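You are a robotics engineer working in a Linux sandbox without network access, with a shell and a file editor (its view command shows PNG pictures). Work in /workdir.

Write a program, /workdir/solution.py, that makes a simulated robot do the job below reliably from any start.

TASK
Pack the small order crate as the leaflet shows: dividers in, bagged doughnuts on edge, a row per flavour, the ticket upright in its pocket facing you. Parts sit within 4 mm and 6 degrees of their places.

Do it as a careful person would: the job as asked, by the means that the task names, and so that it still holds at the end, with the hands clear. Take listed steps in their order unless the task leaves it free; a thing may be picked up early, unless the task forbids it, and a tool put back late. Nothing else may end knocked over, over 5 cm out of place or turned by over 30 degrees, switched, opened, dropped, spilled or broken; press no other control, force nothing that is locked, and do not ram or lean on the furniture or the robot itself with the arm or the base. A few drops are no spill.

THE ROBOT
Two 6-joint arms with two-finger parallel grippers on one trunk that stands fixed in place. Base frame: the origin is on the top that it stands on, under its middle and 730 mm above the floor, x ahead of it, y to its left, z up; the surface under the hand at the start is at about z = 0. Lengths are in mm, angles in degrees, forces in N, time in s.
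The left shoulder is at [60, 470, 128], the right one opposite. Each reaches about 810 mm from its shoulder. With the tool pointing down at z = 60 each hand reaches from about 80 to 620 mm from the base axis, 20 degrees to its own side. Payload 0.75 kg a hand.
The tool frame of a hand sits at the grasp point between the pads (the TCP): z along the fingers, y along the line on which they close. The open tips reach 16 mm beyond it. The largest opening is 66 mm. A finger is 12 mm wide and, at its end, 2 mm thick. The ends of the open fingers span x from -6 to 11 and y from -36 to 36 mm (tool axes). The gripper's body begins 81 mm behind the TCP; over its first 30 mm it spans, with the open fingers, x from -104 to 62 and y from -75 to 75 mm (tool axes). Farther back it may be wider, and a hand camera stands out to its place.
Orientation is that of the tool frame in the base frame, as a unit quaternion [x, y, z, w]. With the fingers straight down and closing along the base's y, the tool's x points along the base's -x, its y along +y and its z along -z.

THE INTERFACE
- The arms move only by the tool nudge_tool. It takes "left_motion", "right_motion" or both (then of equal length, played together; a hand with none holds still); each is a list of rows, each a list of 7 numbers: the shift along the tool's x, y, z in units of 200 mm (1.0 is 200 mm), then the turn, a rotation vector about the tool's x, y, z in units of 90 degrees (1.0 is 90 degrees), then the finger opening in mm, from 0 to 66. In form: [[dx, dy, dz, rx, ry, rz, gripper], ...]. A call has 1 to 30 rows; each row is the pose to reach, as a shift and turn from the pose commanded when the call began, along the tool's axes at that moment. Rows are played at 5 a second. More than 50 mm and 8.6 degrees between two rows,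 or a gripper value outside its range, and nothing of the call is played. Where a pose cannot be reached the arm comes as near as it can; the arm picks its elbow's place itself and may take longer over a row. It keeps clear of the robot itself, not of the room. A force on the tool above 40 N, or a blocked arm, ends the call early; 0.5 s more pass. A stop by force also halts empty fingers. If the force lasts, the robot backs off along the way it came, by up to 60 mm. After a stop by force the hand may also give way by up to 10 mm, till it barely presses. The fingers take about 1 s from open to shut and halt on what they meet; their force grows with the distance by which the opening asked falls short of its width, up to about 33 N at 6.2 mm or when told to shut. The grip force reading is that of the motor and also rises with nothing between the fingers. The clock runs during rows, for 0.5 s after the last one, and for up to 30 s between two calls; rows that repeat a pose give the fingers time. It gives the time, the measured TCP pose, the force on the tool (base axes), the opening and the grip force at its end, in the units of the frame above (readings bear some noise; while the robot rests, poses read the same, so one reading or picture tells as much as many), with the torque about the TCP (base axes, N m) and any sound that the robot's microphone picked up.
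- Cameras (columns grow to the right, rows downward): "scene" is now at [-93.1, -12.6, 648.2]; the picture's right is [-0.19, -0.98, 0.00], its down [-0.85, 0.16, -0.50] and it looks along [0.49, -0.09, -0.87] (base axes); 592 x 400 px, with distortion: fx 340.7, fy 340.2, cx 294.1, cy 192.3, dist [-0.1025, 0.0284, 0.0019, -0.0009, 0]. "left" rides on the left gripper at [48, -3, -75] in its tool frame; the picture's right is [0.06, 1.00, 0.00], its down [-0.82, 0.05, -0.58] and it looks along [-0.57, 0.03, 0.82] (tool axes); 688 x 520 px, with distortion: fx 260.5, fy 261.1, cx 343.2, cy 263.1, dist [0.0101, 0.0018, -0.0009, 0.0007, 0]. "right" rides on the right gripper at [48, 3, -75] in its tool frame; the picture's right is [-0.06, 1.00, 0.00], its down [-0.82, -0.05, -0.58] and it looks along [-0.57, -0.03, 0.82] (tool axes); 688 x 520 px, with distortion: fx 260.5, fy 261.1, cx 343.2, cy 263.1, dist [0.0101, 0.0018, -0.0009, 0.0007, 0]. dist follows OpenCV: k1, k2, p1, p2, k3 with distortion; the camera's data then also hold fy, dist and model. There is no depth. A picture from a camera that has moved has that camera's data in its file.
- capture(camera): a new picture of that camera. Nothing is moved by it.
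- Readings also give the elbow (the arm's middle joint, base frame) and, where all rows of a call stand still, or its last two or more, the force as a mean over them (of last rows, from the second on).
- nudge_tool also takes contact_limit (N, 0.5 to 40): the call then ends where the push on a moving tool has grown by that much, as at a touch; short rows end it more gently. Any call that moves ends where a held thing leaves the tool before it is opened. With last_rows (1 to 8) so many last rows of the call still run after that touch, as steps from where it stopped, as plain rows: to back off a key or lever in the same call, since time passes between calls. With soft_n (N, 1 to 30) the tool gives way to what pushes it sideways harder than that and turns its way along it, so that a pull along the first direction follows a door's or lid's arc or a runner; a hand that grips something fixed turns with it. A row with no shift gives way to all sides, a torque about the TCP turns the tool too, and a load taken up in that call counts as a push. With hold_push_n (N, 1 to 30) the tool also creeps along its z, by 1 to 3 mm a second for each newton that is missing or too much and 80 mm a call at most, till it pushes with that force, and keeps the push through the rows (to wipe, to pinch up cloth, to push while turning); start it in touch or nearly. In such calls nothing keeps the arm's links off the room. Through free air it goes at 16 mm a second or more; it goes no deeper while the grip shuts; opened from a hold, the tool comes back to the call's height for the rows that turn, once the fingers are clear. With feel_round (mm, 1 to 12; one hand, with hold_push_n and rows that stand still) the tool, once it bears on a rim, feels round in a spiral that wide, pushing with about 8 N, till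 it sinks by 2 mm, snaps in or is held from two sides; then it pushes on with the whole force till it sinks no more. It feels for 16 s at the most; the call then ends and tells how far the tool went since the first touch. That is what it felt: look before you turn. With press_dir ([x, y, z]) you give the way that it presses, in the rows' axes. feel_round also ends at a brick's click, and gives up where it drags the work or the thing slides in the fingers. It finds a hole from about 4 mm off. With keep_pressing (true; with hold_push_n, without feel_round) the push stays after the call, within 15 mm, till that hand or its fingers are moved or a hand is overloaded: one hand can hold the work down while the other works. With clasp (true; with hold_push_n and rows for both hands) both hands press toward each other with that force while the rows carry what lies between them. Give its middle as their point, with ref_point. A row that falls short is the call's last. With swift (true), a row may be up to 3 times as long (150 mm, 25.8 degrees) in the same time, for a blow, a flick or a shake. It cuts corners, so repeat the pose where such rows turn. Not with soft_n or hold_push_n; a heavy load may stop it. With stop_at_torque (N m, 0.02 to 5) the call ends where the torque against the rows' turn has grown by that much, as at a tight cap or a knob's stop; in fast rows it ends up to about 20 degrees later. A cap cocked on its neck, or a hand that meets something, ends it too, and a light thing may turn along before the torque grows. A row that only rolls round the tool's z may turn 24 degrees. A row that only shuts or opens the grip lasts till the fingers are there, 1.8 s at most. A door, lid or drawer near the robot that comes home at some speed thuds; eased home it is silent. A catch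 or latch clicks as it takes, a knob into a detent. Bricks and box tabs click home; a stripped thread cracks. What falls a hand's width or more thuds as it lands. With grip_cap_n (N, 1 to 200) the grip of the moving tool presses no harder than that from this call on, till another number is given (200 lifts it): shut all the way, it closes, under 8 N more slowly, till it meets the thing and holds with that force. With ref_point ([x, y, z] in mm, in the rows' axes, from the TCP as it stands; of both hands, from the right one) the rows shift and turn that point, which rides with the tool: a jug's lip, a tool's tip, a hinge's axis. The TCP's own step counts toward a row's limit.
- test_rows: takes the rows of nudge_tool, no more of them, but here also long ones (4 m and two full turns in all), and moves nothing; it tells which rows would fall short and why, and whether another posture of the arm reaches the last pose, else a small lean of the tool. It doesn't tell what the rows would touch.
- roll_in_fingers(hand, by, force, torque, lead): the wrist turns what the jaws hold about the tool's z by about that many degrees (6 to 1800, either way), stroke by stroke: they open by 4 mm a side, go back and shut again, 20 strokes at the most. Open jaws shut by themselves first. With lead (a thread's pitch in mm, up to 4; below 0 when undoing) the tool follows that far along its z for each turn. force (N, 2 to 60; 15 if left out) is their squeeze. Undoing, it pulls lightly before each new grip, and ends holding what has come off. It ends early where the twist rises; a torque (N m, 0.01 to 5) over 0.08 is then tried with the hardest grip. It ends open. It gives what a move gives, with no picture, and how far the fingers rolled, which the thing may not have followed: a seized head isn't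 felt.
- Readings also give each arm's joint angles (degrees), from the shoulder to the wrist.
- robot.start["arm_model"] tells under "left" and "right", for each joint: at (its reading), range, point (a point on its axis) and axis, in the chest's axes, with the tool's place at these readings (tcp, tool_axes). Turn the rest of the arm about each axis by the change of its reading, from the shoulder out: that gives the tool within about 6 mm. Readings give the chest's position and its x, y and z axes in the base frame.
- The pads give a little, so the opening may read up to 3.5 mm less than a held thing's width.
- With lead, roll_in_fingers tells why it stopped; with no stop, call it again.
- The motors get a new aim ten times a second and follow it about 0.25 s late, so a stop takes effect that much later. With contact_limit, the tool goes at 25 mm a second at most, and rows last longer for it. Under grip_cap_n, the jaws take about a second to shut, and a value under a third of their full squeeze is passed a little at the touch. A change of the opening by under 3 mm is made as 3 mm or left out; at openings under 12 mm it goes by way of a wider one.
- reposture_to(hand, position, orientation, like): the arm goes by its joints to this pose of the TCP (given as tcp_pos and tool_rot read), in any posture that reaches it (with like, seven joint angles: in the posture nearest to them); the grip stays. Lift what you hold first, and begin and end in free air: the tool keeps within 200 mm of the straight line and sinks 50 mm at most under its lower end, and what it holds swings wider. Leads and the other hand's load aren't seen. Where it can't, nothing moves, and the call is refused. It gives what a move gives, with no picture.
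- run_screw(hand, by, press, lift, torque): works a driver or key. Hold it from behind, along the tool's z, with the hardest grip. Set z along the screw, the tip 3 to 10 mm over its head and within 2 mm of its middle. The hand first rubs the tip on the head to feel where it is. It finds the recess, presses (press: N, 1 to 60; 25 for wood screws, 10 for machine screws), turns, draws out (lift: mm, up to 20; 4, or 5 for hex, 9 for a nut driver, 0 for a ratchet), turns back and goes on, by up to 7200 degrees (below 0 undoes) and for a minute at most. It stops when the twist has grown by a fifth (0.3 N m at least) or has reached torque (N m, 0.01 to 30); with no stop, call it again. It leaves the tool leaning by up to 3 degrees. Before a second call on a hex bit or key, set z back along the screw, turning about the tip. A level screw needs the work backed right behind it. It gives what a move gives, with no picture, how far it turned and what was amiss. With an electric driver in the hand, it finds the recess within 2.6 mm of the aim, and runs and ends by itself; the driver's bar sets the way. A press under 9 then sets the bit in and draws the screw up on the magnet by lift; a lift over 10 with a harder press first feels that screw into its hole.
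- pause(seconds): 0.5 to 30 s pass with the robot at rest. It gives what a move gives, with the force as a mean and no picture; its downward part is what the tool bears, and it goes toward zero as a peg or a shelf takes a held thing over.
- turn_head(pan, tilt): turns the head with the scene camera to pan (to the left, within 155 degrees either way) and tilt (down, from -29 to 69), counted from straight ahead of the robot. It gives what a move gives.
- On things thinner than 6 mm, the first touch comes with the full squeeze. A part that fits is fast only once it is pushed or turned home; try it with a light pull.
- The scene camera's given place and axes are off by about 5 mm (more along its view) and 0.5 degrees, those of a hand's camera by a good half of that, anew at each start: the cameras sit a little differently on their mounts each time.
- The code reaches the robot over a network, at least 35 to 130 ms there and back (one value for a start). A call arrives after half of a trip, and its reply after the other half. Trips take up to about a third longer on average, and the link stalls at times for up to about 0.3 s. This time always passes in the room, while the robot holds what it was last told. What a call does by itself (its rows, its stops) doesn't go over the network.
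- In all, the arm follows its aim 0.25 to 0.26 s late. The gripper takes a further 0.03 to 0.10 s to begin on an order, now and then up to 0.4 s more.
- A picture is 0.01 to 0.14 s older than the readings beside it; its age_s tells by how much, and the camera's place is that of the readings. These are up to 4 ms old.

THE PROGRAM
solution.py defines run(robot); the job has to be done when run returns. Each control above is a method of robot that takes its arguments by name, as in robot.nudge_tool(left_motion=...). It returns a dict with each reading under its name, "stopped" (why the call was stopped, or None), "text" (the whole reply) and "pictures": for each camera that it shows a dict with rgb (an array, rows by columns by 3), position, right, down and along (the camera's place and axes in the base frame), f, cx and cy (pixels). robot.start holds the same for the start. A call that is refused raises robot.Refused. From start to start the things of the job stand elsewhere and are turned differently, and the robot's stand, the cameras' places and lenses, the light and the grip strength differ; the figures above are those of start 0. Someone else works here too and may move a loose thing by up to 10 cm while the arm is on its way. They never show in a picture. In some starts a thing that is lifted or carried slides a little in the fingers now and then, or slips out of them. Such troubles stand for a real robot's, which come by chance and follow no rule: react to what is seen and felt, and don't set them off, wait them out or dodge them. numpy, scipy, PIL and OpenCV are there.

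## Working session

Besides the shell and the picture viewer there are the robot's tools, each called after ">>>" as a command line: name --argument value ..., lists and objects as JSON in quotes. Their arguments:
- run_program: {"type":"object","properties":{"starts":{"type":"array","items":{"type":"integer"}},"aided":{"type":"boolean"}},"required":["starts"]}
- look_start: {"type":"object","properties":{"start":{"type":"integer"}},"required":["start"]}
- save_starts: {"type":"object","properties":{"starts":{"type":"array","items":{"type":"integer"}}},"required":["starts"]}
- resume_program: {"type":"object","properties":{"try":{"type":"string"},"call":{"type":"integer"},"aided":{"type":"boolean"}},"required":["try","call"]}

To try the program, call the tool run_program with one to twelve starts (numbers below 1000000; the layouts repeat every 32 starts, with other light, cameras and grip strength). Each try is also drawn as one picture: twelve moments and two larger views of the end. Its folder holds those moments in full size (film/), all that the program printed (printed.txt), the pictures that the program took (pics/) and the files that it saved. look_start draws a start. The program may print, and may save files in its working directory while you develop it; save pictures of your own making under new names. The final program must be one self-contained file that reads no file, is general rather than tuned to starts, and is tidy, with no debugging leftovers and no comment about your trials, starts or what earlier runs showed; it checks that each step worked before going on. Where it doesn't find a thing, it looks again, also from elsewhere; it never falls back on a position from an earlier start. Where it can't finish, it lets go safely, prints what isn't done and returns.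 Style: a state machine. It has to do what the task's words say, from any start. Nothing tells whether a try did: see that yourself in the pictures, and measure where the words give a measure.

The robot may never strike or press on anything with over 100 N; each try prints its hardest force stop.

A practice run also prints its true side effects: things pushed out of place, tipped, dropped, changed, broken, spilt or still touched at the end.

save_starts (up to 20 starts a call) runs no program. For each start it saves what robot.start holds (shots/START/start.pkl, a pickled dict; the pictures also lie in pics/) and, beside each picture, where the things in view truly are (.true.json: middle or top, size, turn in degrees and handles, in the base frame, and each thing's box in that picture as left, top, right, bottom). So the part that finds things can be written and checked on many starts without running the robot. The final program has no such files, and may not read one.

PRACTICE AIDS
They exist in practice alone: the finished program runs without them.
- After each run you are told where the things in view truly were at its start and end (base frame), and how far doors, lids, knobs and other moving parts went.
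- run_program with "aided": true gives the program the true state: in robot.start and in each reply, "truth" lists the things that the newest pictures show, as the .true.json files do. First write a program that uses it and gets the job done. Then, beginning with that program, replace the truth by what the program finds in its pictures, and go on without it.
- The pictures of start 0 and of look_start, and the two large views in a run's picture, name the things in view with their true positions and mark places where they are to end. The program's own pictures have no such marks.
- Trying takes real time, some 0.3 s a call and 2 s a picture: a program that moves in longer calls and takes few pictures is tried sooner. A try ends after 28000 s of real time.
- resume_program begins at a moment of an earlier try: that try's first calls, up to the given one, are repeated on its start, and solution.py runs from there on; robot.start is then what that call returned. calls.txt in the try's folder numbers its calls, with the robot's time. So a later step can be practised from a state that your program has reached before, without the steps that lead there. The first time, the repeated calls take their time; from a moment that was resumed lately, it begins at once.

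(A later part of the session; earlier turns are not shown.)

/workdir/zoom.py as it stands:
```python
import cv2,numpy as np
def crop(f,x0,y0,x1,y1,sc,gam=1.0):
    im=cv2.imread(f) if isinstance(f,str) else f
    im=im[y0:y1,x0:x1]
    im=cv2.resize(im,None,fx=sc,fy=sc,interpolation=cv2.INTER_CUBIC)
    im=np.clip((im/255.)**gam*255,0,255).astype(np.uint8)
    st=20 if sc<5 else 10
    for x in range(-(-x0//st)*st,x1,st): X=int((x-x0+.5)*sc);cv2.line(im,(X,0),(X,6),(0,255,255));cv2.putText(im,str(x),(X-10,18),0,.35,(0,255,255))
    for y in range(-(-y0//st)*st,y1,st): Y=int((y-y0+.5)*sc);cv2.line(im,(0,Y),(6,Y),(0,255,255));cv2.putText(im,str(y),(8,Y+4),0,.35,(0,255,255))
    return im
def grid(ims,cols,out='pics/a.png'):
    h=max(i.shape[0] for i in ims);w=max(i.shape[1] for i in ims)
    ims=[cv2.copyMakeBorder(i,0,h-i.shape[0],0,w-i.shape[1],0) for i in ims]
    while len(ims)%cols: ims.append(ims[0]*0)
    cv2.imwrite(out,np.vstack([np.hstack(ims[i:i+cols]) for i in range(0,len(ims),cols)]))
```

>>> run_program --starts '[7,17,25]' --aided true

```text
start 7: the program crashed; ended at 71 s after 52 calls; force stops 0; side effects: none; picture: runs/008_start7/film.png
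truly, at the start (base frame, mm): small order crate middle [348.0, -79.0, 37.0], turned -87.0 degrees; sealed strawberry doughnut middle [151.0, 63.0, 36.0], turned -122.0 degrees; sealed strawberry doughnut middle [128.0, 243.0, 36.0], turned -99.0 degrees; sealed strawberry doughnut middle [288.0, -576.0, 36.0], turned -27.0 degrees; sealed chocolate doughnut middle [271.0, 219.0, 40.0], turned -90.0 degrees; sealed chocolate doughnut middle [386.0, 337.0, 36.0], turned 157.0 degrees; sealed chocolate doughnut middle [175.0, -90.0, 36.0], turned 143.0 degrees; sealed pineapple doughnut middle [518.0, 202.0, 36.0], turned 77.0 degrees; sealed pineapple doughnut middle [177.0, -193.0, 36.0], turned 33.0 degrees; sealed pineapple doughnut middle [240.0, -372.0, 36.0], turned -98.0 degrees; crate divider middle [307.0, -457.0, 46.0], turned -86.0 degrees; crate divider middle [309.0, -497.0, 46.0], turned -86.0 degrees; order ticket middle [280.0, 348.0, 39.0], turned -94.0 degrees; piston middle [448.0, 500.0, 62.0], turned -90.0 degrees; return spring middle [378.0, 500.0, 15.0], turned -90.0 degrees; pump barrel middle [448.0, 580.0, 38.0], turned -90.0 degrees
truly, at the end (base frame, mm): small order crate middle [348.0, -79.0, 37.0], turned -87.0 degrees; sealed strawberry doughnut middle [151.0, 63.0, 36.0], turned -122.0 degrees; sealed strawberry doughnut middle [128.0, 243.0, 36.0], turned -99.0 degrees; sealed strawberry doughnut middle [288.0, -576.0, 36.0], turned -27.0 degrees; sealed chocolate doughnut middle [271.0, 219.0, 40.0], turned -90.0 degrees; sealed chocolate doughnut middle [386.0, 337.0, 36.0], turned 157.0 degrees; sealed chocolate doughnut middle [175.0, -90.0, 36.0], turned 143.0 degrees; sealed pineapple doughnut middle [518.0, 202.0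, 36.0], turned 77.0 degrees; sealed pineapple doughnut middle [177.0, -193.0, 36.0], turned 33.0 degrees; sealed pineapple doughnut middle [240.0, -372.0, 36.0], turned -98.0 degrees; crate divider middle [307.0, -457.0, 46.0], turned -86.0 degrees; crate divider middle [309.0, -497.0, 46.0], turned -86.0 degrees; order ticket middle [280.0, 348.0, 39.0], turned -94.0 degrees; sealed blueberry doughnut middle [328.0, 135.0, 40.0], turned -90.0 degrees; ribbed steel tray middle [328.0, 177.0, 8.0], turned -90.0 degrees; divider holder middle [308.0, -477.0, 13.0], turned -86.0 degrees
Traceback (most recent call last):
  File "solution.py", line 30, in run
    r=a.path(poses,hold=1,**q);LOG.append(('rep',s,k,mode,tgt,r))
  File "/workdir/devlib.py", line 25, in path
    r=s.r.nudge_tool(**{s.side+'_motion':rows},**kw)
Refused: row 1 steps farther than a row can; nothing moved

start 17: the program crashed; ended at 77 s after 52 calls; force stops 0; side effects: none; picture: runs/008_start17/film.png
truly, at the start (base frame, mm): small order crate middle [209.0, -47.0, 37.0], turned 176.0 degrees; sealed strawberry doughnut middle [216.0, 145.0, 40.0], turned -92.0 degrees; sealed strawberry doughnut middle [402.0, 416.0, 36.0], turned -53.0 degrees; sealed strawberry doughnut middle [402.0, 42.0, 36.0], turned -176.0 degrees; sealed chocolate doughnut middle [49.0, 328.0, 36.0], turned -31.0 degrees; sealed chocolate doughnut middle [356.0, 335.0, 36.0], turned 3.0 degrees; sealed chocolate doughnut middle [396.0, -115.0, 36.0], turned -147.0 degrees; sealed pineapple doughnut middle [97.0, 230.0, 36.0], turned 135.0 degrees; sealed pineapple doughnut middle [75.0, -200.0, 36.0], turned -170.0 degrees; sealed pineapple doughnut middle [80.0, -327.0, 36.0],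 turned -146.0 degrees; crate divider middle [309.0, -416.0, 46.0], turned -65.0 degrees; crate divider middle [326.0, -452.0, 46.0], turned -65.0 degrees; order ticket middle [251.0, 363.0, 39.0], turned -88.0 degrees; sealed blueberry doughnut middle [273.0, 142.0, 40.0], turned -92.0 degrees; divider holder middle [317.0, -434.0, 13.0], turned -65.0 degrees; ribbed steel tray middle [275.0, 184.0, 8.0], turned -92.0 degrees
truly, at the end (base frame, mm): small order crate middle [209.0, -47.0, 37.0], turned 176.0 degrees; sealed strawberry doughnut middle [216.0, 145.0, 40.0], turned -92.0 degrees; sealed strawberry doughnut middle [402.0, 416.0, 36.0], turned -53.0 degrees; sealed strawberry doughnut middle [402.0, 42.0, 36.0], turned -176.0 degrees; sealed chocolate doughnut middle [49.0, 328.0, 36.0], turned -31.0 degrees; sealed chocolate doughnut middle [356.0, 335.0, 36.0], turned 3.0 degrees; sealed chocolate doughnut middle [396.0, -115.0, 36.0], turned -147.0 degrees; sealed pineapple doughnut middle [97.0, 230.0, 36.0], turned 135.0 degrees; sealed pineapple doughnut middle [75.0, -200.0, 36.0], turned -170.0 degrees; sealed pineapple doughnut middle [80.0, -327.0, 36.0], turned -146.0 degrees; crate divider middle [309.0, -416.0, 46.0], turned -65.0 degrees; crate divider middle [326.0, -452.0, 46.0], turned -65.0 degrees; order ticket middle [251.0, 363.0, 39.0], turned -88.0 degrees; sealed blueberry doughnut middle [273.0, 142.0, 40.0], turned -92.0 degrees; ribbed steel tray middle [275.0, 184.0, 8.0], turned -92.0 degrees; divider holder middle [317.0, -434.0, 13.0], turned -65.0 degrees
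Traceback (most recent call last):
  File "solution.py", line 30, in run
    r=a.path(poses,hold=1,**q);LOG.append(('rep',s,k,mode,tgt,r))
  File "/workdir/devlib.py", line 25, in path
    r=s.r.nudge_tool(**{s.side+'_motion':rows},**kw)
Refused: row 1 steps farther than a row can; nothing moved

start 25: the program crashed; ended at 77 s after 52 calls; force stops 0; side effects: none; picture: runs/008_start25/film.png
truly, at the start (base frame, mm): small order crate middle [316.0, -61.0, 37.0], turned -90.0 degrees; sealed strawberry doughnut middle [138.0, 279.0, 36.0], turned -26.0 degrees; sealed strawberry doughnut middle [271.0, 206.0, 40.0], turned 91.0 degrees; sealed strawberry doughnut middle [353.0, -278.0, 40.0], turned -93.0 degrees; sealed chocolate doughnut middle [137.0, 161.0, 36.0], turned -174.0 degrees; sealed chocolate doughnut middle [462.0, 142.0, 36.0], turned -108.0 degrees; sealed chocolate doughnut middle [114.0, -195.0, 36.0], turned 54.0 degrees; sealed pineapple doughnut middle [499.0, 258.0, 36.0], turned -94.0 degrees; sealed pineapple doughnut middle [296.0, -275.0, 40.0], turned -93.0 degrees; sealed pineapple doughnut middle [348.0, -362.0, 40.0], turned -93.0 degrees; crate divider middle [327.0, -468.0, 46.0], turned -70.0 degrees; crate divider middle [340.0, -505.0, 46.0], turned -70.0 degrees; order ticket middle [328.0, 352.0, 39.0], turned -87.0 degrees; sealed blueberry doughnut middle [328.0, 135.0, 40.0], turned -90.0 degrees; ribbed steel tray middle [328.0, 177.0, 8.0], turned -90.0 degrees; leaflet middle [609.0, -45.0, 133.0], turned -90.0 degrees
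truly, at the end (base frame, mm): small order crate middle [316.0, -61.0, 37.0], turned -90.0 degrees; sealed strawberry doughnut middle [138.0, 279.0, 36.0], turned -26.0 degrees; sealed strawberry doughnut middle [271.0, 206.0, 40.0], turned 91.0 degrees; sealed strawberry doughnut middle [353.0, -278.0, 40.0], turned -93.0 degrees; sealed chocolate doughnut middle [137.0, 161.0, 36.0], turned -174.0 degrees; sealed chocolate doughnut middle [462.0, 142.0, 36.0], turned -108.0 degrees; sealed chocolate doughnut middle [114.0, -195.0, 36.0], turned 54.0 degrees; sealed pineapple doughnut middle [499.0, 258.0, 36.0], turned -94.0 degrees; sealed pineapple doughnut middle [296.0, -275.0, 40.0], turned -93.0 degrees; sealed pineapple doughnut middle [348.0, -362.0, 40.0], turned -93.0 degrees; crate divider middle [327.0, -468.0, 46.0], turned -70.0 degrees; crate divider middle [340.0, -505.0, 46.0], turned -70.0 degrees; order ticket middle [328.0, 352.0, 39.0], turned -87.0 degrees; sealed blueberry doughnut middle [328.0, 135.0, 40.0], turned -90.0 degrees; ribbed steel tray middle [328.0, 177.0, 8.0], turned -90.0 degrees; divider holder middle [334.0, -486.0, 13.0], turned -70.0 degrees
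Traceback (most recent call last):
  File "solution.py", line 30, in run
    r=a.path(poses,hold=1,**q);LOG.append(('rep',s,k,mode,tgt,r))
  File "/workdir/devlib.py", line 25, in path
    r=s.r.nudge_tool(**{s.side+'_motion':rows},**kw)
Refused: row 1 steps farther than a row can; nothing moved
```

```bash
cd /workdir && ls && cat kin.py devlib.py geo.py
```

```text
__pycache__
cfit.py
cfit2.py
cfit3.py
cfit4.py
devlib.py
fr.py
geo.py
kin.py
lay.py
mont.py
pics
plotlay.py
poses0.pkl
poses1.pkl
poses2.pkl
runs
shots
solution.py
start0
topv.py
tri.py
zoom.py
import numpy as np
from scipy.spatial.transform import Rotation as Rot
UP=np.array([59.55,0,300.]);FORE=300.;HAND=199.7
LO=np.array([-175,-104,2,-175,-105,-175.]);HI=np.array([175,70,178,175,126,175.])
def Rz(a): c,s=np.cos(np.radians(a)),np.sin(np.radians(a)); return np.array([[c,-s,0],[s,c,0],[0,0,1]])
def Ry(a): c,s=np.cos(np.radians(a)),np.sin(np.radians(a)); return np.array([[c,0,s],[0,1,0],[-s,0,c]])
def Rx(a): c,s=np.cos(np.radians(a)),np.sin(np.radians(a)); return np.array([[1,0,0],[0,c,-s],[0,s,c]])
def SH(side): return np.array([60,470. if side=='left' else -470.,128])
def q6(side,a):
    s=-1 if side=='left' else 1
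    return np.array([s*a[0],a[1],a[3],s*a[4],a[5],s*a[6]])
def fk(side,q,full=False):
    R1=Rz(q[0]);R2=R1@Ry(q[1]);e=SH(side)+R2@UP
    R3=R2@Ry(q[2]);w=e+R3[:,2]*FORE
    R4=R3@Rz(q[3]);R5=R4@Ry(q[4]);R6=R5@Rz(q[5])
    p=w+R6[:,2]*HAND
    if full: return p,R6,[SH(side),SH(side),e,w,w,w],[R1[:,2],R1[:,1],R1[:,1],R3[:,2],R4[:,1],R6[:,2]]
    return p,R6
def ik(side,p,R):
    w=np.array(p)-R[:,2]*HAND-SH(side)
    q1=np.degrees(np.arctan2(w[1],w[0]));r=np.hypot(w[0],w[1]);d=np.linalg.norm(w);U=np.linalg.norm(UP)
    c=(d*d-U*U-FORE**2)/(2*U*FORE)
    if abs(c)>1: return None
    b=np.arccos(c);off=np.degrees(np.arctan2(UP[0],UP[2]))
    q2=np.degrees(np.arctan2(r,w[2])-np.arctan2(FORE*np.sin(b),U+FORE*np.cos(b)))-off
    q3=np.degrees(b)+off
    M=(Rz(q1)@Ry(q2+q3)).T@R
    q5=np.degrees(np.arccos(np.clip(M[2,2],-1,1)));q4=np.degrees(np.arctan2(M[1,2],M[0,2]));q6_=np.degrees(np.arctan2(M[2,1],-M[2,0]))
    return np.array([q1,q2,q3,q4,q5,q6_])
if __name__=='__main__':
    import pickle
    L=pickle.load(open('runs/005_start2/log.pkl','rb'))
    E=[]
    for e in L:
        if e[0]=='go':
            s=e[1];r=e[5];q=q6(s,r[s+'_joint angles']);p,R=fk(s,q)
            Rm=Rot.from_quat(r[s+'_tool_rot']).as_matrix()
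            E.append([*(p-r[s+'_tcp_pos']),*Rot.from_matrix(R@Rm.T).as_rotvec(degrees=True),*(ik(s,r[s+'_tcp_pos'],Rm)-q)])
    E=np.array(E);np.set_printoptions(precision=2,suppress=True,linewidth=200);print(E.mean(0),E.std(0),abs(E).max(0),sep='\n')
    for e in L:
        if e[0]=='go' and 'short' in e[5]['text']: print(e[5].keys(),e[5]['text'][-700:]);break
import numpy as np, os, sys, pickle
from kin import *
np.set_printoptions(precision=1,suppress=True,linewidth=200)
def down(yaw=0,pitch=0,roll=0):
    return Rz(yaw)@Ry(-pitch)@Rx(roll)@np.diag([-1.,1,-1])
def rv(M): return Rot.from_matrix(M).as_rotvec(degrees=True)
def rm(v): return Rot.from_rotvec(v,degrees=True).as_matrix()
LOG=[]
def save(): pickle.dump(LOG,open('log.pkl','wb'))
class Arm:
    def __init__(s,robot,side):
        s.r=robot;s.side=side;s.g=66;s.last=robot.start; s.sync()
    def meas(s): return np.array(s.last[s.side+'_tcp_pos']),Rot.from_quat(s.last[s.side+'_tool_rot']).as_matrix()
    def sync(s):
        s.p,s.R=s.meas()
        s.last=s.r.reposture_to(hand=s.side,position=list(s.p),orientation=list(Rot.from_matrix(s.R).as_quat()),like=s.last[s.side+'_joint angles'])
        s.q=ik(s.side,s.p,s.R)
        LOG.append(('go',s.side,s.p,s.R,s.g,s.last,s.q))
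    def path(s,poses,g=None,hold=0,quiet=False,**kw):
        g=s.g if g is None else g
        poses=poses+[poses[-1]]*hold
        while poses:
            now,poses=poses[:30],poses[30:]
            rows=[[*(s.R.T@(p-s.p)/200),*(rv(s.R.T@R)/90),g] for p,R in now]
            r=s.r.nudge_tool(**{s.side+'_motion':rows},**kw)
            s.p,s.R=now[-1];s.g=g;s.last=r;s.q=ik(s.side,s.p,s.R)
            LOG.append(('go',s.side,s.p,s.R,g,r,s.q))
            bad=[k+str(v) for k,v in r.items() if 'reach' in k or 'short' in k]
            if bad or r['stopped']: print('!!',bad,r['stopped']); s.sync(); break
        p,R=s.meas()
        if not quiet: print(s.side[0],s.p,'t',r['time_s'],'err',p-s.p,rv(R@s.R.T),'F',r[s.side+'_ft_force'],r[s.side+'_grip_width'],r[s.side+'_gripper_force'],[v for k,v in r.items() if 'sound' in k or 'hear' in k])
        return r
    def go(s,p,R=None,g=None,step=40,**kw):
        R=s.R if R is None else R;p=np.array(p,float)
        w=rv(s.R.T@R);n=int(max(np.linalg.norm(p-s.p)/step,np.linalg.norm(w)/7*40/step))+1
        poses=[(s.p+(p-s.p)*k/n,s.R@rm(w*k/n)) for k in range(1,n+1)]
        for P in poses:
            q=ik(s.side,*P)
            if q is None or (q<LO).any() or (q>HI).any() or q[2]<16: print('unreachable',p,q);return None
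        return s.path(poses,g,**kw)
    def goq(s,q,g=None,speed=1,**kw):
        q=np.array(q,float)
        if (q<LO).any() or (q>HI).any(): print('limit',q);return
        n=1
        while True:
            P=[fk(s.side,s.q+(q-s.q)*k/n) for k in range(n+1)]
            if all(np.linalg.norm(a[0]-b[0])<45*speed and np.linalg.norm(rv(a[1].T@b[1]))<8*speed for a,b in zip(P,P[1:])): break
            n+=1
        return s.path(P[1:],g,**kw)
    def goj(s,p,R,**kw):
        q=ik(s.side,p,R)
        if q is None: print('unreachable',p);return
        return s.goq(q,**kw)
    def cap(s,cam=None):
        r=s.r.capture(camera=cam or s.side)
        LOG.append(('cap',cam or s.side,r,s.last))
        return r
import json,cv2,numpy as np
from scipy.spatial.transform import Rotation as Rot
from kin import Rx,Ry,Rz
def T(R=np.eye(3),p=(0,0,0)):
    M=np.eye(4);M[:3,:3]=R;M[:3,3]=p;return M
def tf(M,P): return np.asarray(P,float)@M[:3,:3].T+M[:3,3]
inv=np.linalg.inv
def ex(v): return T(Rot.from_rotvec(v[3:],degrees=True).as_matrix(),v[:3])
def lg(M): return np.r_[M[:3,3],Rot.from_matrix(M[:3,:3]).as_rotvec(degrees=True)]
class Cam:
    def __init__(s,d):
        if isinstance(d,str):
            f=d;d=json.load(open(f.replace('.png','.json')));d['rgb']=cv2.imread(f)[...,::-1].copy()
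        s.d=d;s.rgb=d['rgb'];R=Rot.from_matrix(np.array([d['right'],d['down'],d['along']]).T).as_matrix();s.T=T(R,d['position'])
    def px(s,P):
        z=np.maximum(P[...,2],1);x=P[...,0]/z;y=P[...,1]/z;k1,k2,p1,p2,k3=s.d['dist'];r=np.minimum(x*x+y*y,4);f=1+r*(k1+r*(k2+r*k3))
        return np.stack([s.d['f']*(x*f+2*p1*x*y+p2*(r+2*x*x))+s.d['cx'],s.d['fy']*(y*f+p1*(r+2*y*y)+2*p2*x*y)+s.d['cy']],-1)
    def ray(s,uv):
        K=np.array([[s.d['f'],0,s.d['cx']],[0,s.d['fy'],s.d['cy']],[0,0,1]])
        n=cv2.undistortPoints(np.asarray(uv,float).reshape(-1,1,2),K,np.array(s.d['dist'],float)).reshape(-1,2)
        return np.c_[n,np.ones(len(n))]
def samp(im,uv): 
    sh=uv.shape[:-1];u=uv.reshape(-1,1,2).astype(np.float32)
    out=np.concatenate([cv2.remap(im,u[i:i+30000,:,0].copy(),u[i:i+30000,:,1].copy(),cv2.INTER_LINEAR,borderMode=cv2.BORDER_REPLICATE) for i in range(0,len(u),30000)])
    return out.reshape(*sh,*im.shape[2:])
def draw(cam,M,segs,sc=2,col=(0,0,255),im=None):
    if im is None: im=cv2.resize(cam.rgb[...,::-1],None,fx=sc,fy=sc,interpolation=cv2.INTER_CUBIC)
    for a,b in segs:
        P=tf(M,np.linspace(a,b,12));ok=P[:,2]>20
        uv=(cam.px(P)+.5)*sc-.5
        if ok.sum()>1: cv2.polylines(im,[np.round(uv[ok]*16).astype(np.int32)],False,col,1,cv2.LINE_AA,4)
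    return im
```

```bash
cd /workdir && cat cfit.py cfit4.py lay.py solution.py; ls runs runs/008_start7 runs/008_start7/pics
```

```text
from geo import *
from zoom import *
from scipy.optimize import least_squares
import pickle
np.set_printoptions(precision=2,suppress=True,linewidth=200)
def rim(a,b,t,H=73):
    S=[]
    for A,B in((a,b),(a-t,b-t)):
        c=[(-A,-B,H),(A,-B,H),(A,B,H),(-A,B,H)];S+=[(c[i],c[(i+1)%4]) for i in range(4)]
    return np.array(S,float)
def pts(S,step=6):
    P=[];D=[]
    for a,b in S:
        n=max(1,int(np.linalg.norm(b-a)/step));k=(np.arange(n)+.5)/n
        P.append(a+k[:,None]*(b-a));D.append(np.tile((b-a)/np.linalg.norm(b-a),(n,1)))
    return np.vstack(P),np.vstack(D)
def prep(c):
    g=np.log(cv2.GaussianBlur(c.rgb.astype(np.float32),(0,0),.7)+15);c.g=g
    c.bad=cv2.dilate(cv2.morphologyEx((c.rgb.max(2)<42).astype(np.uint8),cv2.MORPH_OPEN,np.ones((7,7))),np.ones((9,9))).astype(np.float32)
def meas(c,M,P,D,pol,rng):
    X=tf(M,P);uv=c.px(X);d=c.px(tf(M,P+D))-uv;d/=np.linalg.norm(d,axis=1)[:,None]+1e-9;n=np.c_[-d[:,1],d[:,0]]
    h,w=c.rgb.shape[:2];ok=(X[:,2]>20)&(uv[:,0]>3)&(uv[:,0]<w-4)&(uv[:,1]>3)&(uv[:,1]<h-4)&(samp(c.bad,uv)==0)
    s=np.arange(-rng-1,rng+1.1,.5);Q=uv[:,None]+s[None,:,None]*n[:,None]
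    v=samp(c.g,Q).mean(2);g=(v[:,2:]-v[:,:-2]);g=np.where(pol[:,None]==0,abs(g),g*pol[:,None]);g=g*(samp(c.bad,Q)[:,1:-1]==0)
    k=np.clip((np.minimum(g,.25)+.05*g-.03*abs(s[1:-1])/rng).argmax(1),1,g.shape[1]-2);i=np.arange(len(k));a,b,e=g[i,k-1],g[i,k],g[i,k+1]
    off=s[1:-1][k]+.5*np.clip(.5*(a-e)/np.minimum(a-2*b+e,-1e-6),-1,1)
    return uv+off[:,None]*n,n,ok&(b>.025),off,ok
def track(c,M,P,D,pol,rs=(14,10,7,5,3,2,2)):
    for r in rs:
        q,n,ok,off,vis=meas(c,M,P,D,pol,r)
        if ok.sum()<12: return M,0
        X=tf(M,P[ok]);u=c.px(X);J=np.stack([((c.px(tf(ex(e*.01),X))-u)*n[ok]).sum(1)/.01 for e in np.eye(6)],1);y=off[ok];x=np.zeros(6)
        for _ in range(4):
            w=1/(1+((y-J@x)/(r*.25))**2);x=np.linalg.solve(J.T@(J*w[:,None])+np.eye(6)*.1,J.T@(w*y))
        M=ex(x)@M
    q,n,ok,off,vis=meas(c,M,P,D,pol,2)
    return M,(ok*np.exp(-(off/.7)**2)).sum()
if __name__=='__main__':
    fs=[f'runs/004_start2/pics/{i:03d}_right.png' for i in(20,23,25,27,30,32)]+[f'runs/005_start2/pics/{i:03d}_right.png' for i in(9,11,13,16,18,20,23,25,27,30,32)]
    W=T(Rz(-90),(332,-70,0));S=rim(125,97,3);P,D=pts(S);pol=np.where((abs(P[:,0])>124)|(abs(P[:,1])>96),1,-1)*-1
    rg=np.random.default_rng(0);out=[];ims=[]
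    for f in fs:
        c=Cam(f);prep(c);M0=inv(c.T)@W
        M,s=max((track(c,ex(rg.normal(size=6)*[4,4,4,2.5,2.5,2.5])@M0,P,D,pol) for _ in range(25)),key=lambda t:t[1])
        print(f[-22:],round(s),lg(W@inv(M)@inv(c.T))[3:],(W@inv(M))[:3,3]-c.T[:3,3]);out.append((f,M));ims.append(draw(c,M,S,.6))
    pickle.dump(out,open('poses0.pkl','wb'));grid(ims,5)
from cfit import *
PAR=dict(b=96.5,t=3.,H=69.,fl=3.,z0=17.,zp=15.3,zh=11.7,pl=15.4,wl=11.5,ps=16.,ws=12.,sx=41.5,so=5.6,st=3.6,sg=2.4,sd=8.,sc=5.)
def model(p):
    a=125.;b,t,H=p['b'],p['t'],p['H'];E=[]
    Z=np.array([0,0,1.])
    def add(A,B,side,pol,need=None,n=1,kind=0):
        # side: direction from edge into the face that is brighter if pol=1
        A,B=np.array(A,float),np.array(B,float)
        for k in (np.arange(n)+.5)/n: E.append((A+k*(B-A),(B-A)/np.linalg.norm(B-A),np.array(side,float),pol,np.array(need if need is not None else [[0,0,1]]*2,float),kind))
    for ax in (0,1):
        for s in(-1,1):
            N=np.eye(3)[ax]*s;U=np.eye(3)[1-ax];d=(a,b)[ax];L=(b,a)[ax]
            add(N*d-U*L+Z*H,N*d+U*L+Z*H,-N,1,n=40)
            add(N*(d-t)-U*(L-t)+Z*H,N*(d-t)+U*(L-t)+Z*H,N,1,n=40)
            add(N*d-U*L,N*d+U*L,Z,0,[N,N],n=30,kind=1)
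            if ax==0: add(N*(d-t)-U*(L-t)+Z*p['fl'],N*(d-t)+U*(L-t)+Z*p['fl'],-N,1,[-N,-N],n=20,kind=2)
            n,pi,w=((10,p['ps'],p['ws']),(14,p['pl'],p['wl']))[ax]
            for F,o in((N,N*d),(-N,N*(d-t))):
                for i in range(n):
                    u=(i-(n-1)/2)*pi
                    if ax==1 and abs(abs(u)-41.5)<14: continue
                    for r in range(3):
                        z=p['z0']+r*p['zp'];c=o+U*u
                        add(c-U*w/2+Z*z,c+U*w/2+Z*z,-F,1,[F,F],kind=3)
                        add(c-U*w/2+Z*(z+p['zh']),c+U*w/2+Z*(z+p['zh']),Z,0,[F,F],kind=4)
                        for e in(-1,1): add(c+e*U*w/2+Z*(z+p['zh']*.5),c+e*U*w/2+Z*(z+p['zh']),e*U,0,[F,e*U],kind=5)
    for s in(-1,1):
        for x in(-p['sx'],p['sx']):
            for e in(-1,1):
                y0,y1=s*(b-t),s*(b-t-p['sd'])
                add((x+e*p['so'],y0,H),(x+e*p['so'],y1,H),(-e,0,0),1,n=2,kind=6)
                add((x+e*p['st'],y0,H),(x+e*p['st'],y1,H),(e,0,0),1,n=2,kind=7)
                add((x+e*p['so'],y1,H),(x+e*p['st'],y1,H),(0,s,0),1,kind=8)
                add((x+e*p['so'],y1,10),(x+e*p['so'],y1,60),(-e,0,0),0,[[0,-s,0],[-e,0,0]],n=6,kind=9)
                add((x+e*p['sg'],y1,10),(x+e*p['sg'],y1,60),(e,0,0),0,[[0,-s,0],[e,0,0]],n=6,kind=10)
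    return [np.array(x) for x in zip(*E)]
def visible(c,M,m,p):
    P,D,S,pol,need,kind=m;e=inv(M)[:3,3];V=e-P;V1=V/np.linalg.norm(V,axis=1)[:,None]
    ok=(np.einsum('nij,nj->ni',need,V1)>[.2,.02]).all(1)
    k=(p['H']-P[:,2])/V[:,2];Q=P+k[:,None]*V
    inside=(abs(P[:,0])<124)&(abs(P[:,1])<p['b']-1)&(k>0)
    ok&=~inside|((abs(Q[:,0])<122)&(abs(Q[:,1])<p['b']-3))
    X=tf(M,P);uv=c.px(X);d=c.px(tf(M,P+D))-uv;sd=c.px(tf(M,P+S))-uv
    return ok,pol*np.sign(-d[:,1]*sd[:,0]+d[:,0]*sd[:,1])
if __name__=='__main__':
    O=pickle.load(open('poses1.pkl','rb'));C=[];Ms=[]
    sh=T(p=(0,0,4));rg=np.random.default_rng(0);p=dict(PAR);m=model(p)
    for f,M in O:
        c=Cam(f);prep(c);C.append(c);M=M@sh;best=[]
        M1=ex([0,0,0,0,0,0])@inv(T(rm:=Rot.from_rotvec([-.8,.6,-1.9],degrees=True).as_matrix()@c.T[:3,:3],c.T[:3,3]+[7,-2,2]))@T(Rz(-90),(332,-70,0))
        for k in range(12):
            Mi=M if k==0 else ex(rg.normal(size=6)*[2,2,2,.6,.6,.6])@M1
            ok,pol=visible(c,Mi,m,p);best.append(track(c,Mi,m[0][ok],m[1][ok],pol[ok],(5,4,3,3,2,2)))
        M,s=max(best,key=lambda t:t[1]);Ms.append(M)
    keys=list(p)
    for it in range(4):
        m=model(p);obs=[]
        for c,M in zip(C,Ms):
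            ok,pol=visible(c,M,m,p);q,n,g,off,vis=meas(c,M,m[0],m[1],pol,2);ok&=g;obs.append((ok,q[ok],n[ok]))
        def res(P,Ms): return [((c.px(tf(M,P[ok]))-q)*n).sum(1) for c,M,(ok,q,n) in zip(C,Ms,obs)]
        r0=res(m[0],Ms);N=[len(r) for r in r0];r=np.concatenate(r0);J=np.zeros((len(r),len(keys)+6*len(C)));o=np.r_[0,np.cumsum(N)]
        for j,k in enumerate(keys): J[:,j]=(np.concatenate(res(model({**p,k:p[k]+.01})[0],Ms))-r)/.01
        for j in range(6):
            r1=res(m[0],[ex(np.eye(6)[j]*.01)@M for M in Ms])
            for i in range(len(C)): J[o[i]:o[i+1],len(keys)+6*i+j]=(r1[i]-r0[i])/.01
        x=np.zeros(J.shape[1])
        for _ in range(8): w=1/(1+((r+J@x)/.4)**2);x=-np.linalg.solve(J.T@(J*w[:,None])+np.eye(len(x))*.01,J.T@(w*r))
        for j,k in enumerate(keys): p[k]+=x[j]
        Ms=[ex(x[len(keys)+6*i:][:6])@M for i,M in enumerate(Ms)]
    print({k:round(float(v),2) for k,v in p.items()})
    K=np.concatenate([m[5][ok] for ok,_,_ in obs]);rr=r+J@x
    for k in range(11): print(k,(K==k).sum(),np.median(abs(rr[K==k])).round(2),end=' | ')
    print();W=T(Rz(-90),(332,-70,0))
    for c,M,n in zip(C,Ms,N): print(n,lg(W@inv(M)@inv(c.T))[3:],(W@inv(M))[:3,3]-c.T[:3,3])
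    pickle.dump([(f,M) for (f,_),M in zip(O,Ms)],open('poses2.pkl','wb'))
import json,pickle,numpy as np
def things(s):
    out=[]
    for c in ['scene','left','right']:
        for t in json.load(open(f'shots/{s}/pics/000_{c}.true.json'))['things']:
            if not any(o['name']==t['name'] and o['centre']==t['centre'] for o in out): out.append(t)
    return out
if __name__=='__main__':
  for s in range(32):
    d=pickle.load(open(f'shots/{s}/start.pkl','rb'))
    T=things(s)
    def f(n): return [(int(t['centre'][0]),int(t['centre'][1]),int(t['yaw'])) for t in T if n in t['name']]
    print(s,'cr',f('order crate'),'dv',f('divider'),'tk',f('ticket'),'sh',d['arm_model']['left']['point'][1],d['arm_model']['right']['point'][1],d['chest position'], [len(f(n)) for n in ['straw','choc','pine','blueb']])
import sys; sys.path.insert(0,'/workdir')
from devlib import *
def run(robot):
    LOG.append(('start',robot.start))
    A=dict(left=Arm(robot,'left'),right=Arm(robot,'right'))
    cr=[t for t in robot.start['truth'] if 'order crate' in t['name']][0];c=np.array(cr['centre'],float)*[1,1,0]
    rng=np.random.default_rng(int(c[0]))
    q=dict(quiet=True)
    park=lambda s:A[s].goj([250,470 if s=='left' else -440,260],down(0),**q)
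    park('left');park('right');A['left'].cap('scene')
    for s,a in A.items():
        n=0;sg=1 if s=='left' else -1
        while n<16:
            p=np.array([rng.uniform(130,430),rng.uniform(-420,420),rng.uniform(150,250)])
            v=c-p;d=np.hypot(*v[:2])
            yaw=np.degrees(np.arctan2(v[1],v[0]))+rng.uniform(-25,25) if d>110 else rng.uniform(-180,180)
            pit=np.degrees(np.arctan2(d,p[2]+40))-25+rng.uniform(-10,10)
            R=down(yaw,np.clip(pit,-30,30),rng.uniform(-12,12));Q=ik(s,p,R)
            if Q is None or d>330 or (Q<LO+5).any() or (Q>HI-5).any() or Q[2]<35 or Q[2]>135 or Q[4]<25: continue
            a.goq(Q,hold=4,g=66 if n%4 else [4,20,41,53][n//4],**q);a.cap();n+=1
        a.goj([300,sg*50,190],down(-sg*90,10),g=66,**q)
        for k in range(3):
            q0=ik(s,[rng.uniform(220,340),sg*rng.uniform(40,140),170],down(-sg*90,rng.uniform(0,20)))
            a.goq(q0,**q)
            for mode,(amp,nr) in enumerate([(1,1),(1,3),(2,2)]):
                for rep in range(4):
                    tgt=q0+rng.normal(size=6)*.2
                    det=np.array([1,3,2,1.5,-2,1.5])*amp
                    poses=[fk(s,tgt-det)]*2+[fk(s,tgt-det*(1-(i+1)/nr)) for i in range(nr)]
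                    r=a.path(poses,hold=1,**q);LOG.append(('rep',s,k,mode,tgt,r))
                    if rep==3:
                        for t in(1,2): LOG.append(('rep',s,k,10*t+mode,tgt,robot.pause(seconds=t)))
        park(s)
    save()
runs:
002_start8
004_start2
005_start2
006_start14
007_start2
008_start17
008_start25
008_start7

runs/008_start7:
calls.txt
film
film.png
pics
printed.txt
solution.py

runs/008_start7/pics:
000_left.json
000_left.png
000_right.json
000_right.png
000_scene.json
000_scene.png
005_scene.json
005_scene.png
007_left.json
007_left.png
010_left.json
010_left.png
012_left.json
012_left.png
015_left.json
015_left.png
017_left.json
017_left.png
019_left.json
019_left.png
022_left.json
022_left.png
024_left.json
024_left.png
026_left.json
026_left.png
029_left.json
029_left.png
031_left.json
031_left.png
034_left.json
034_left.png
036_left.json
036_left.png
039_left.json
039_left.png
041_left.json
041_left.png
044_left.json
044_left.png
```

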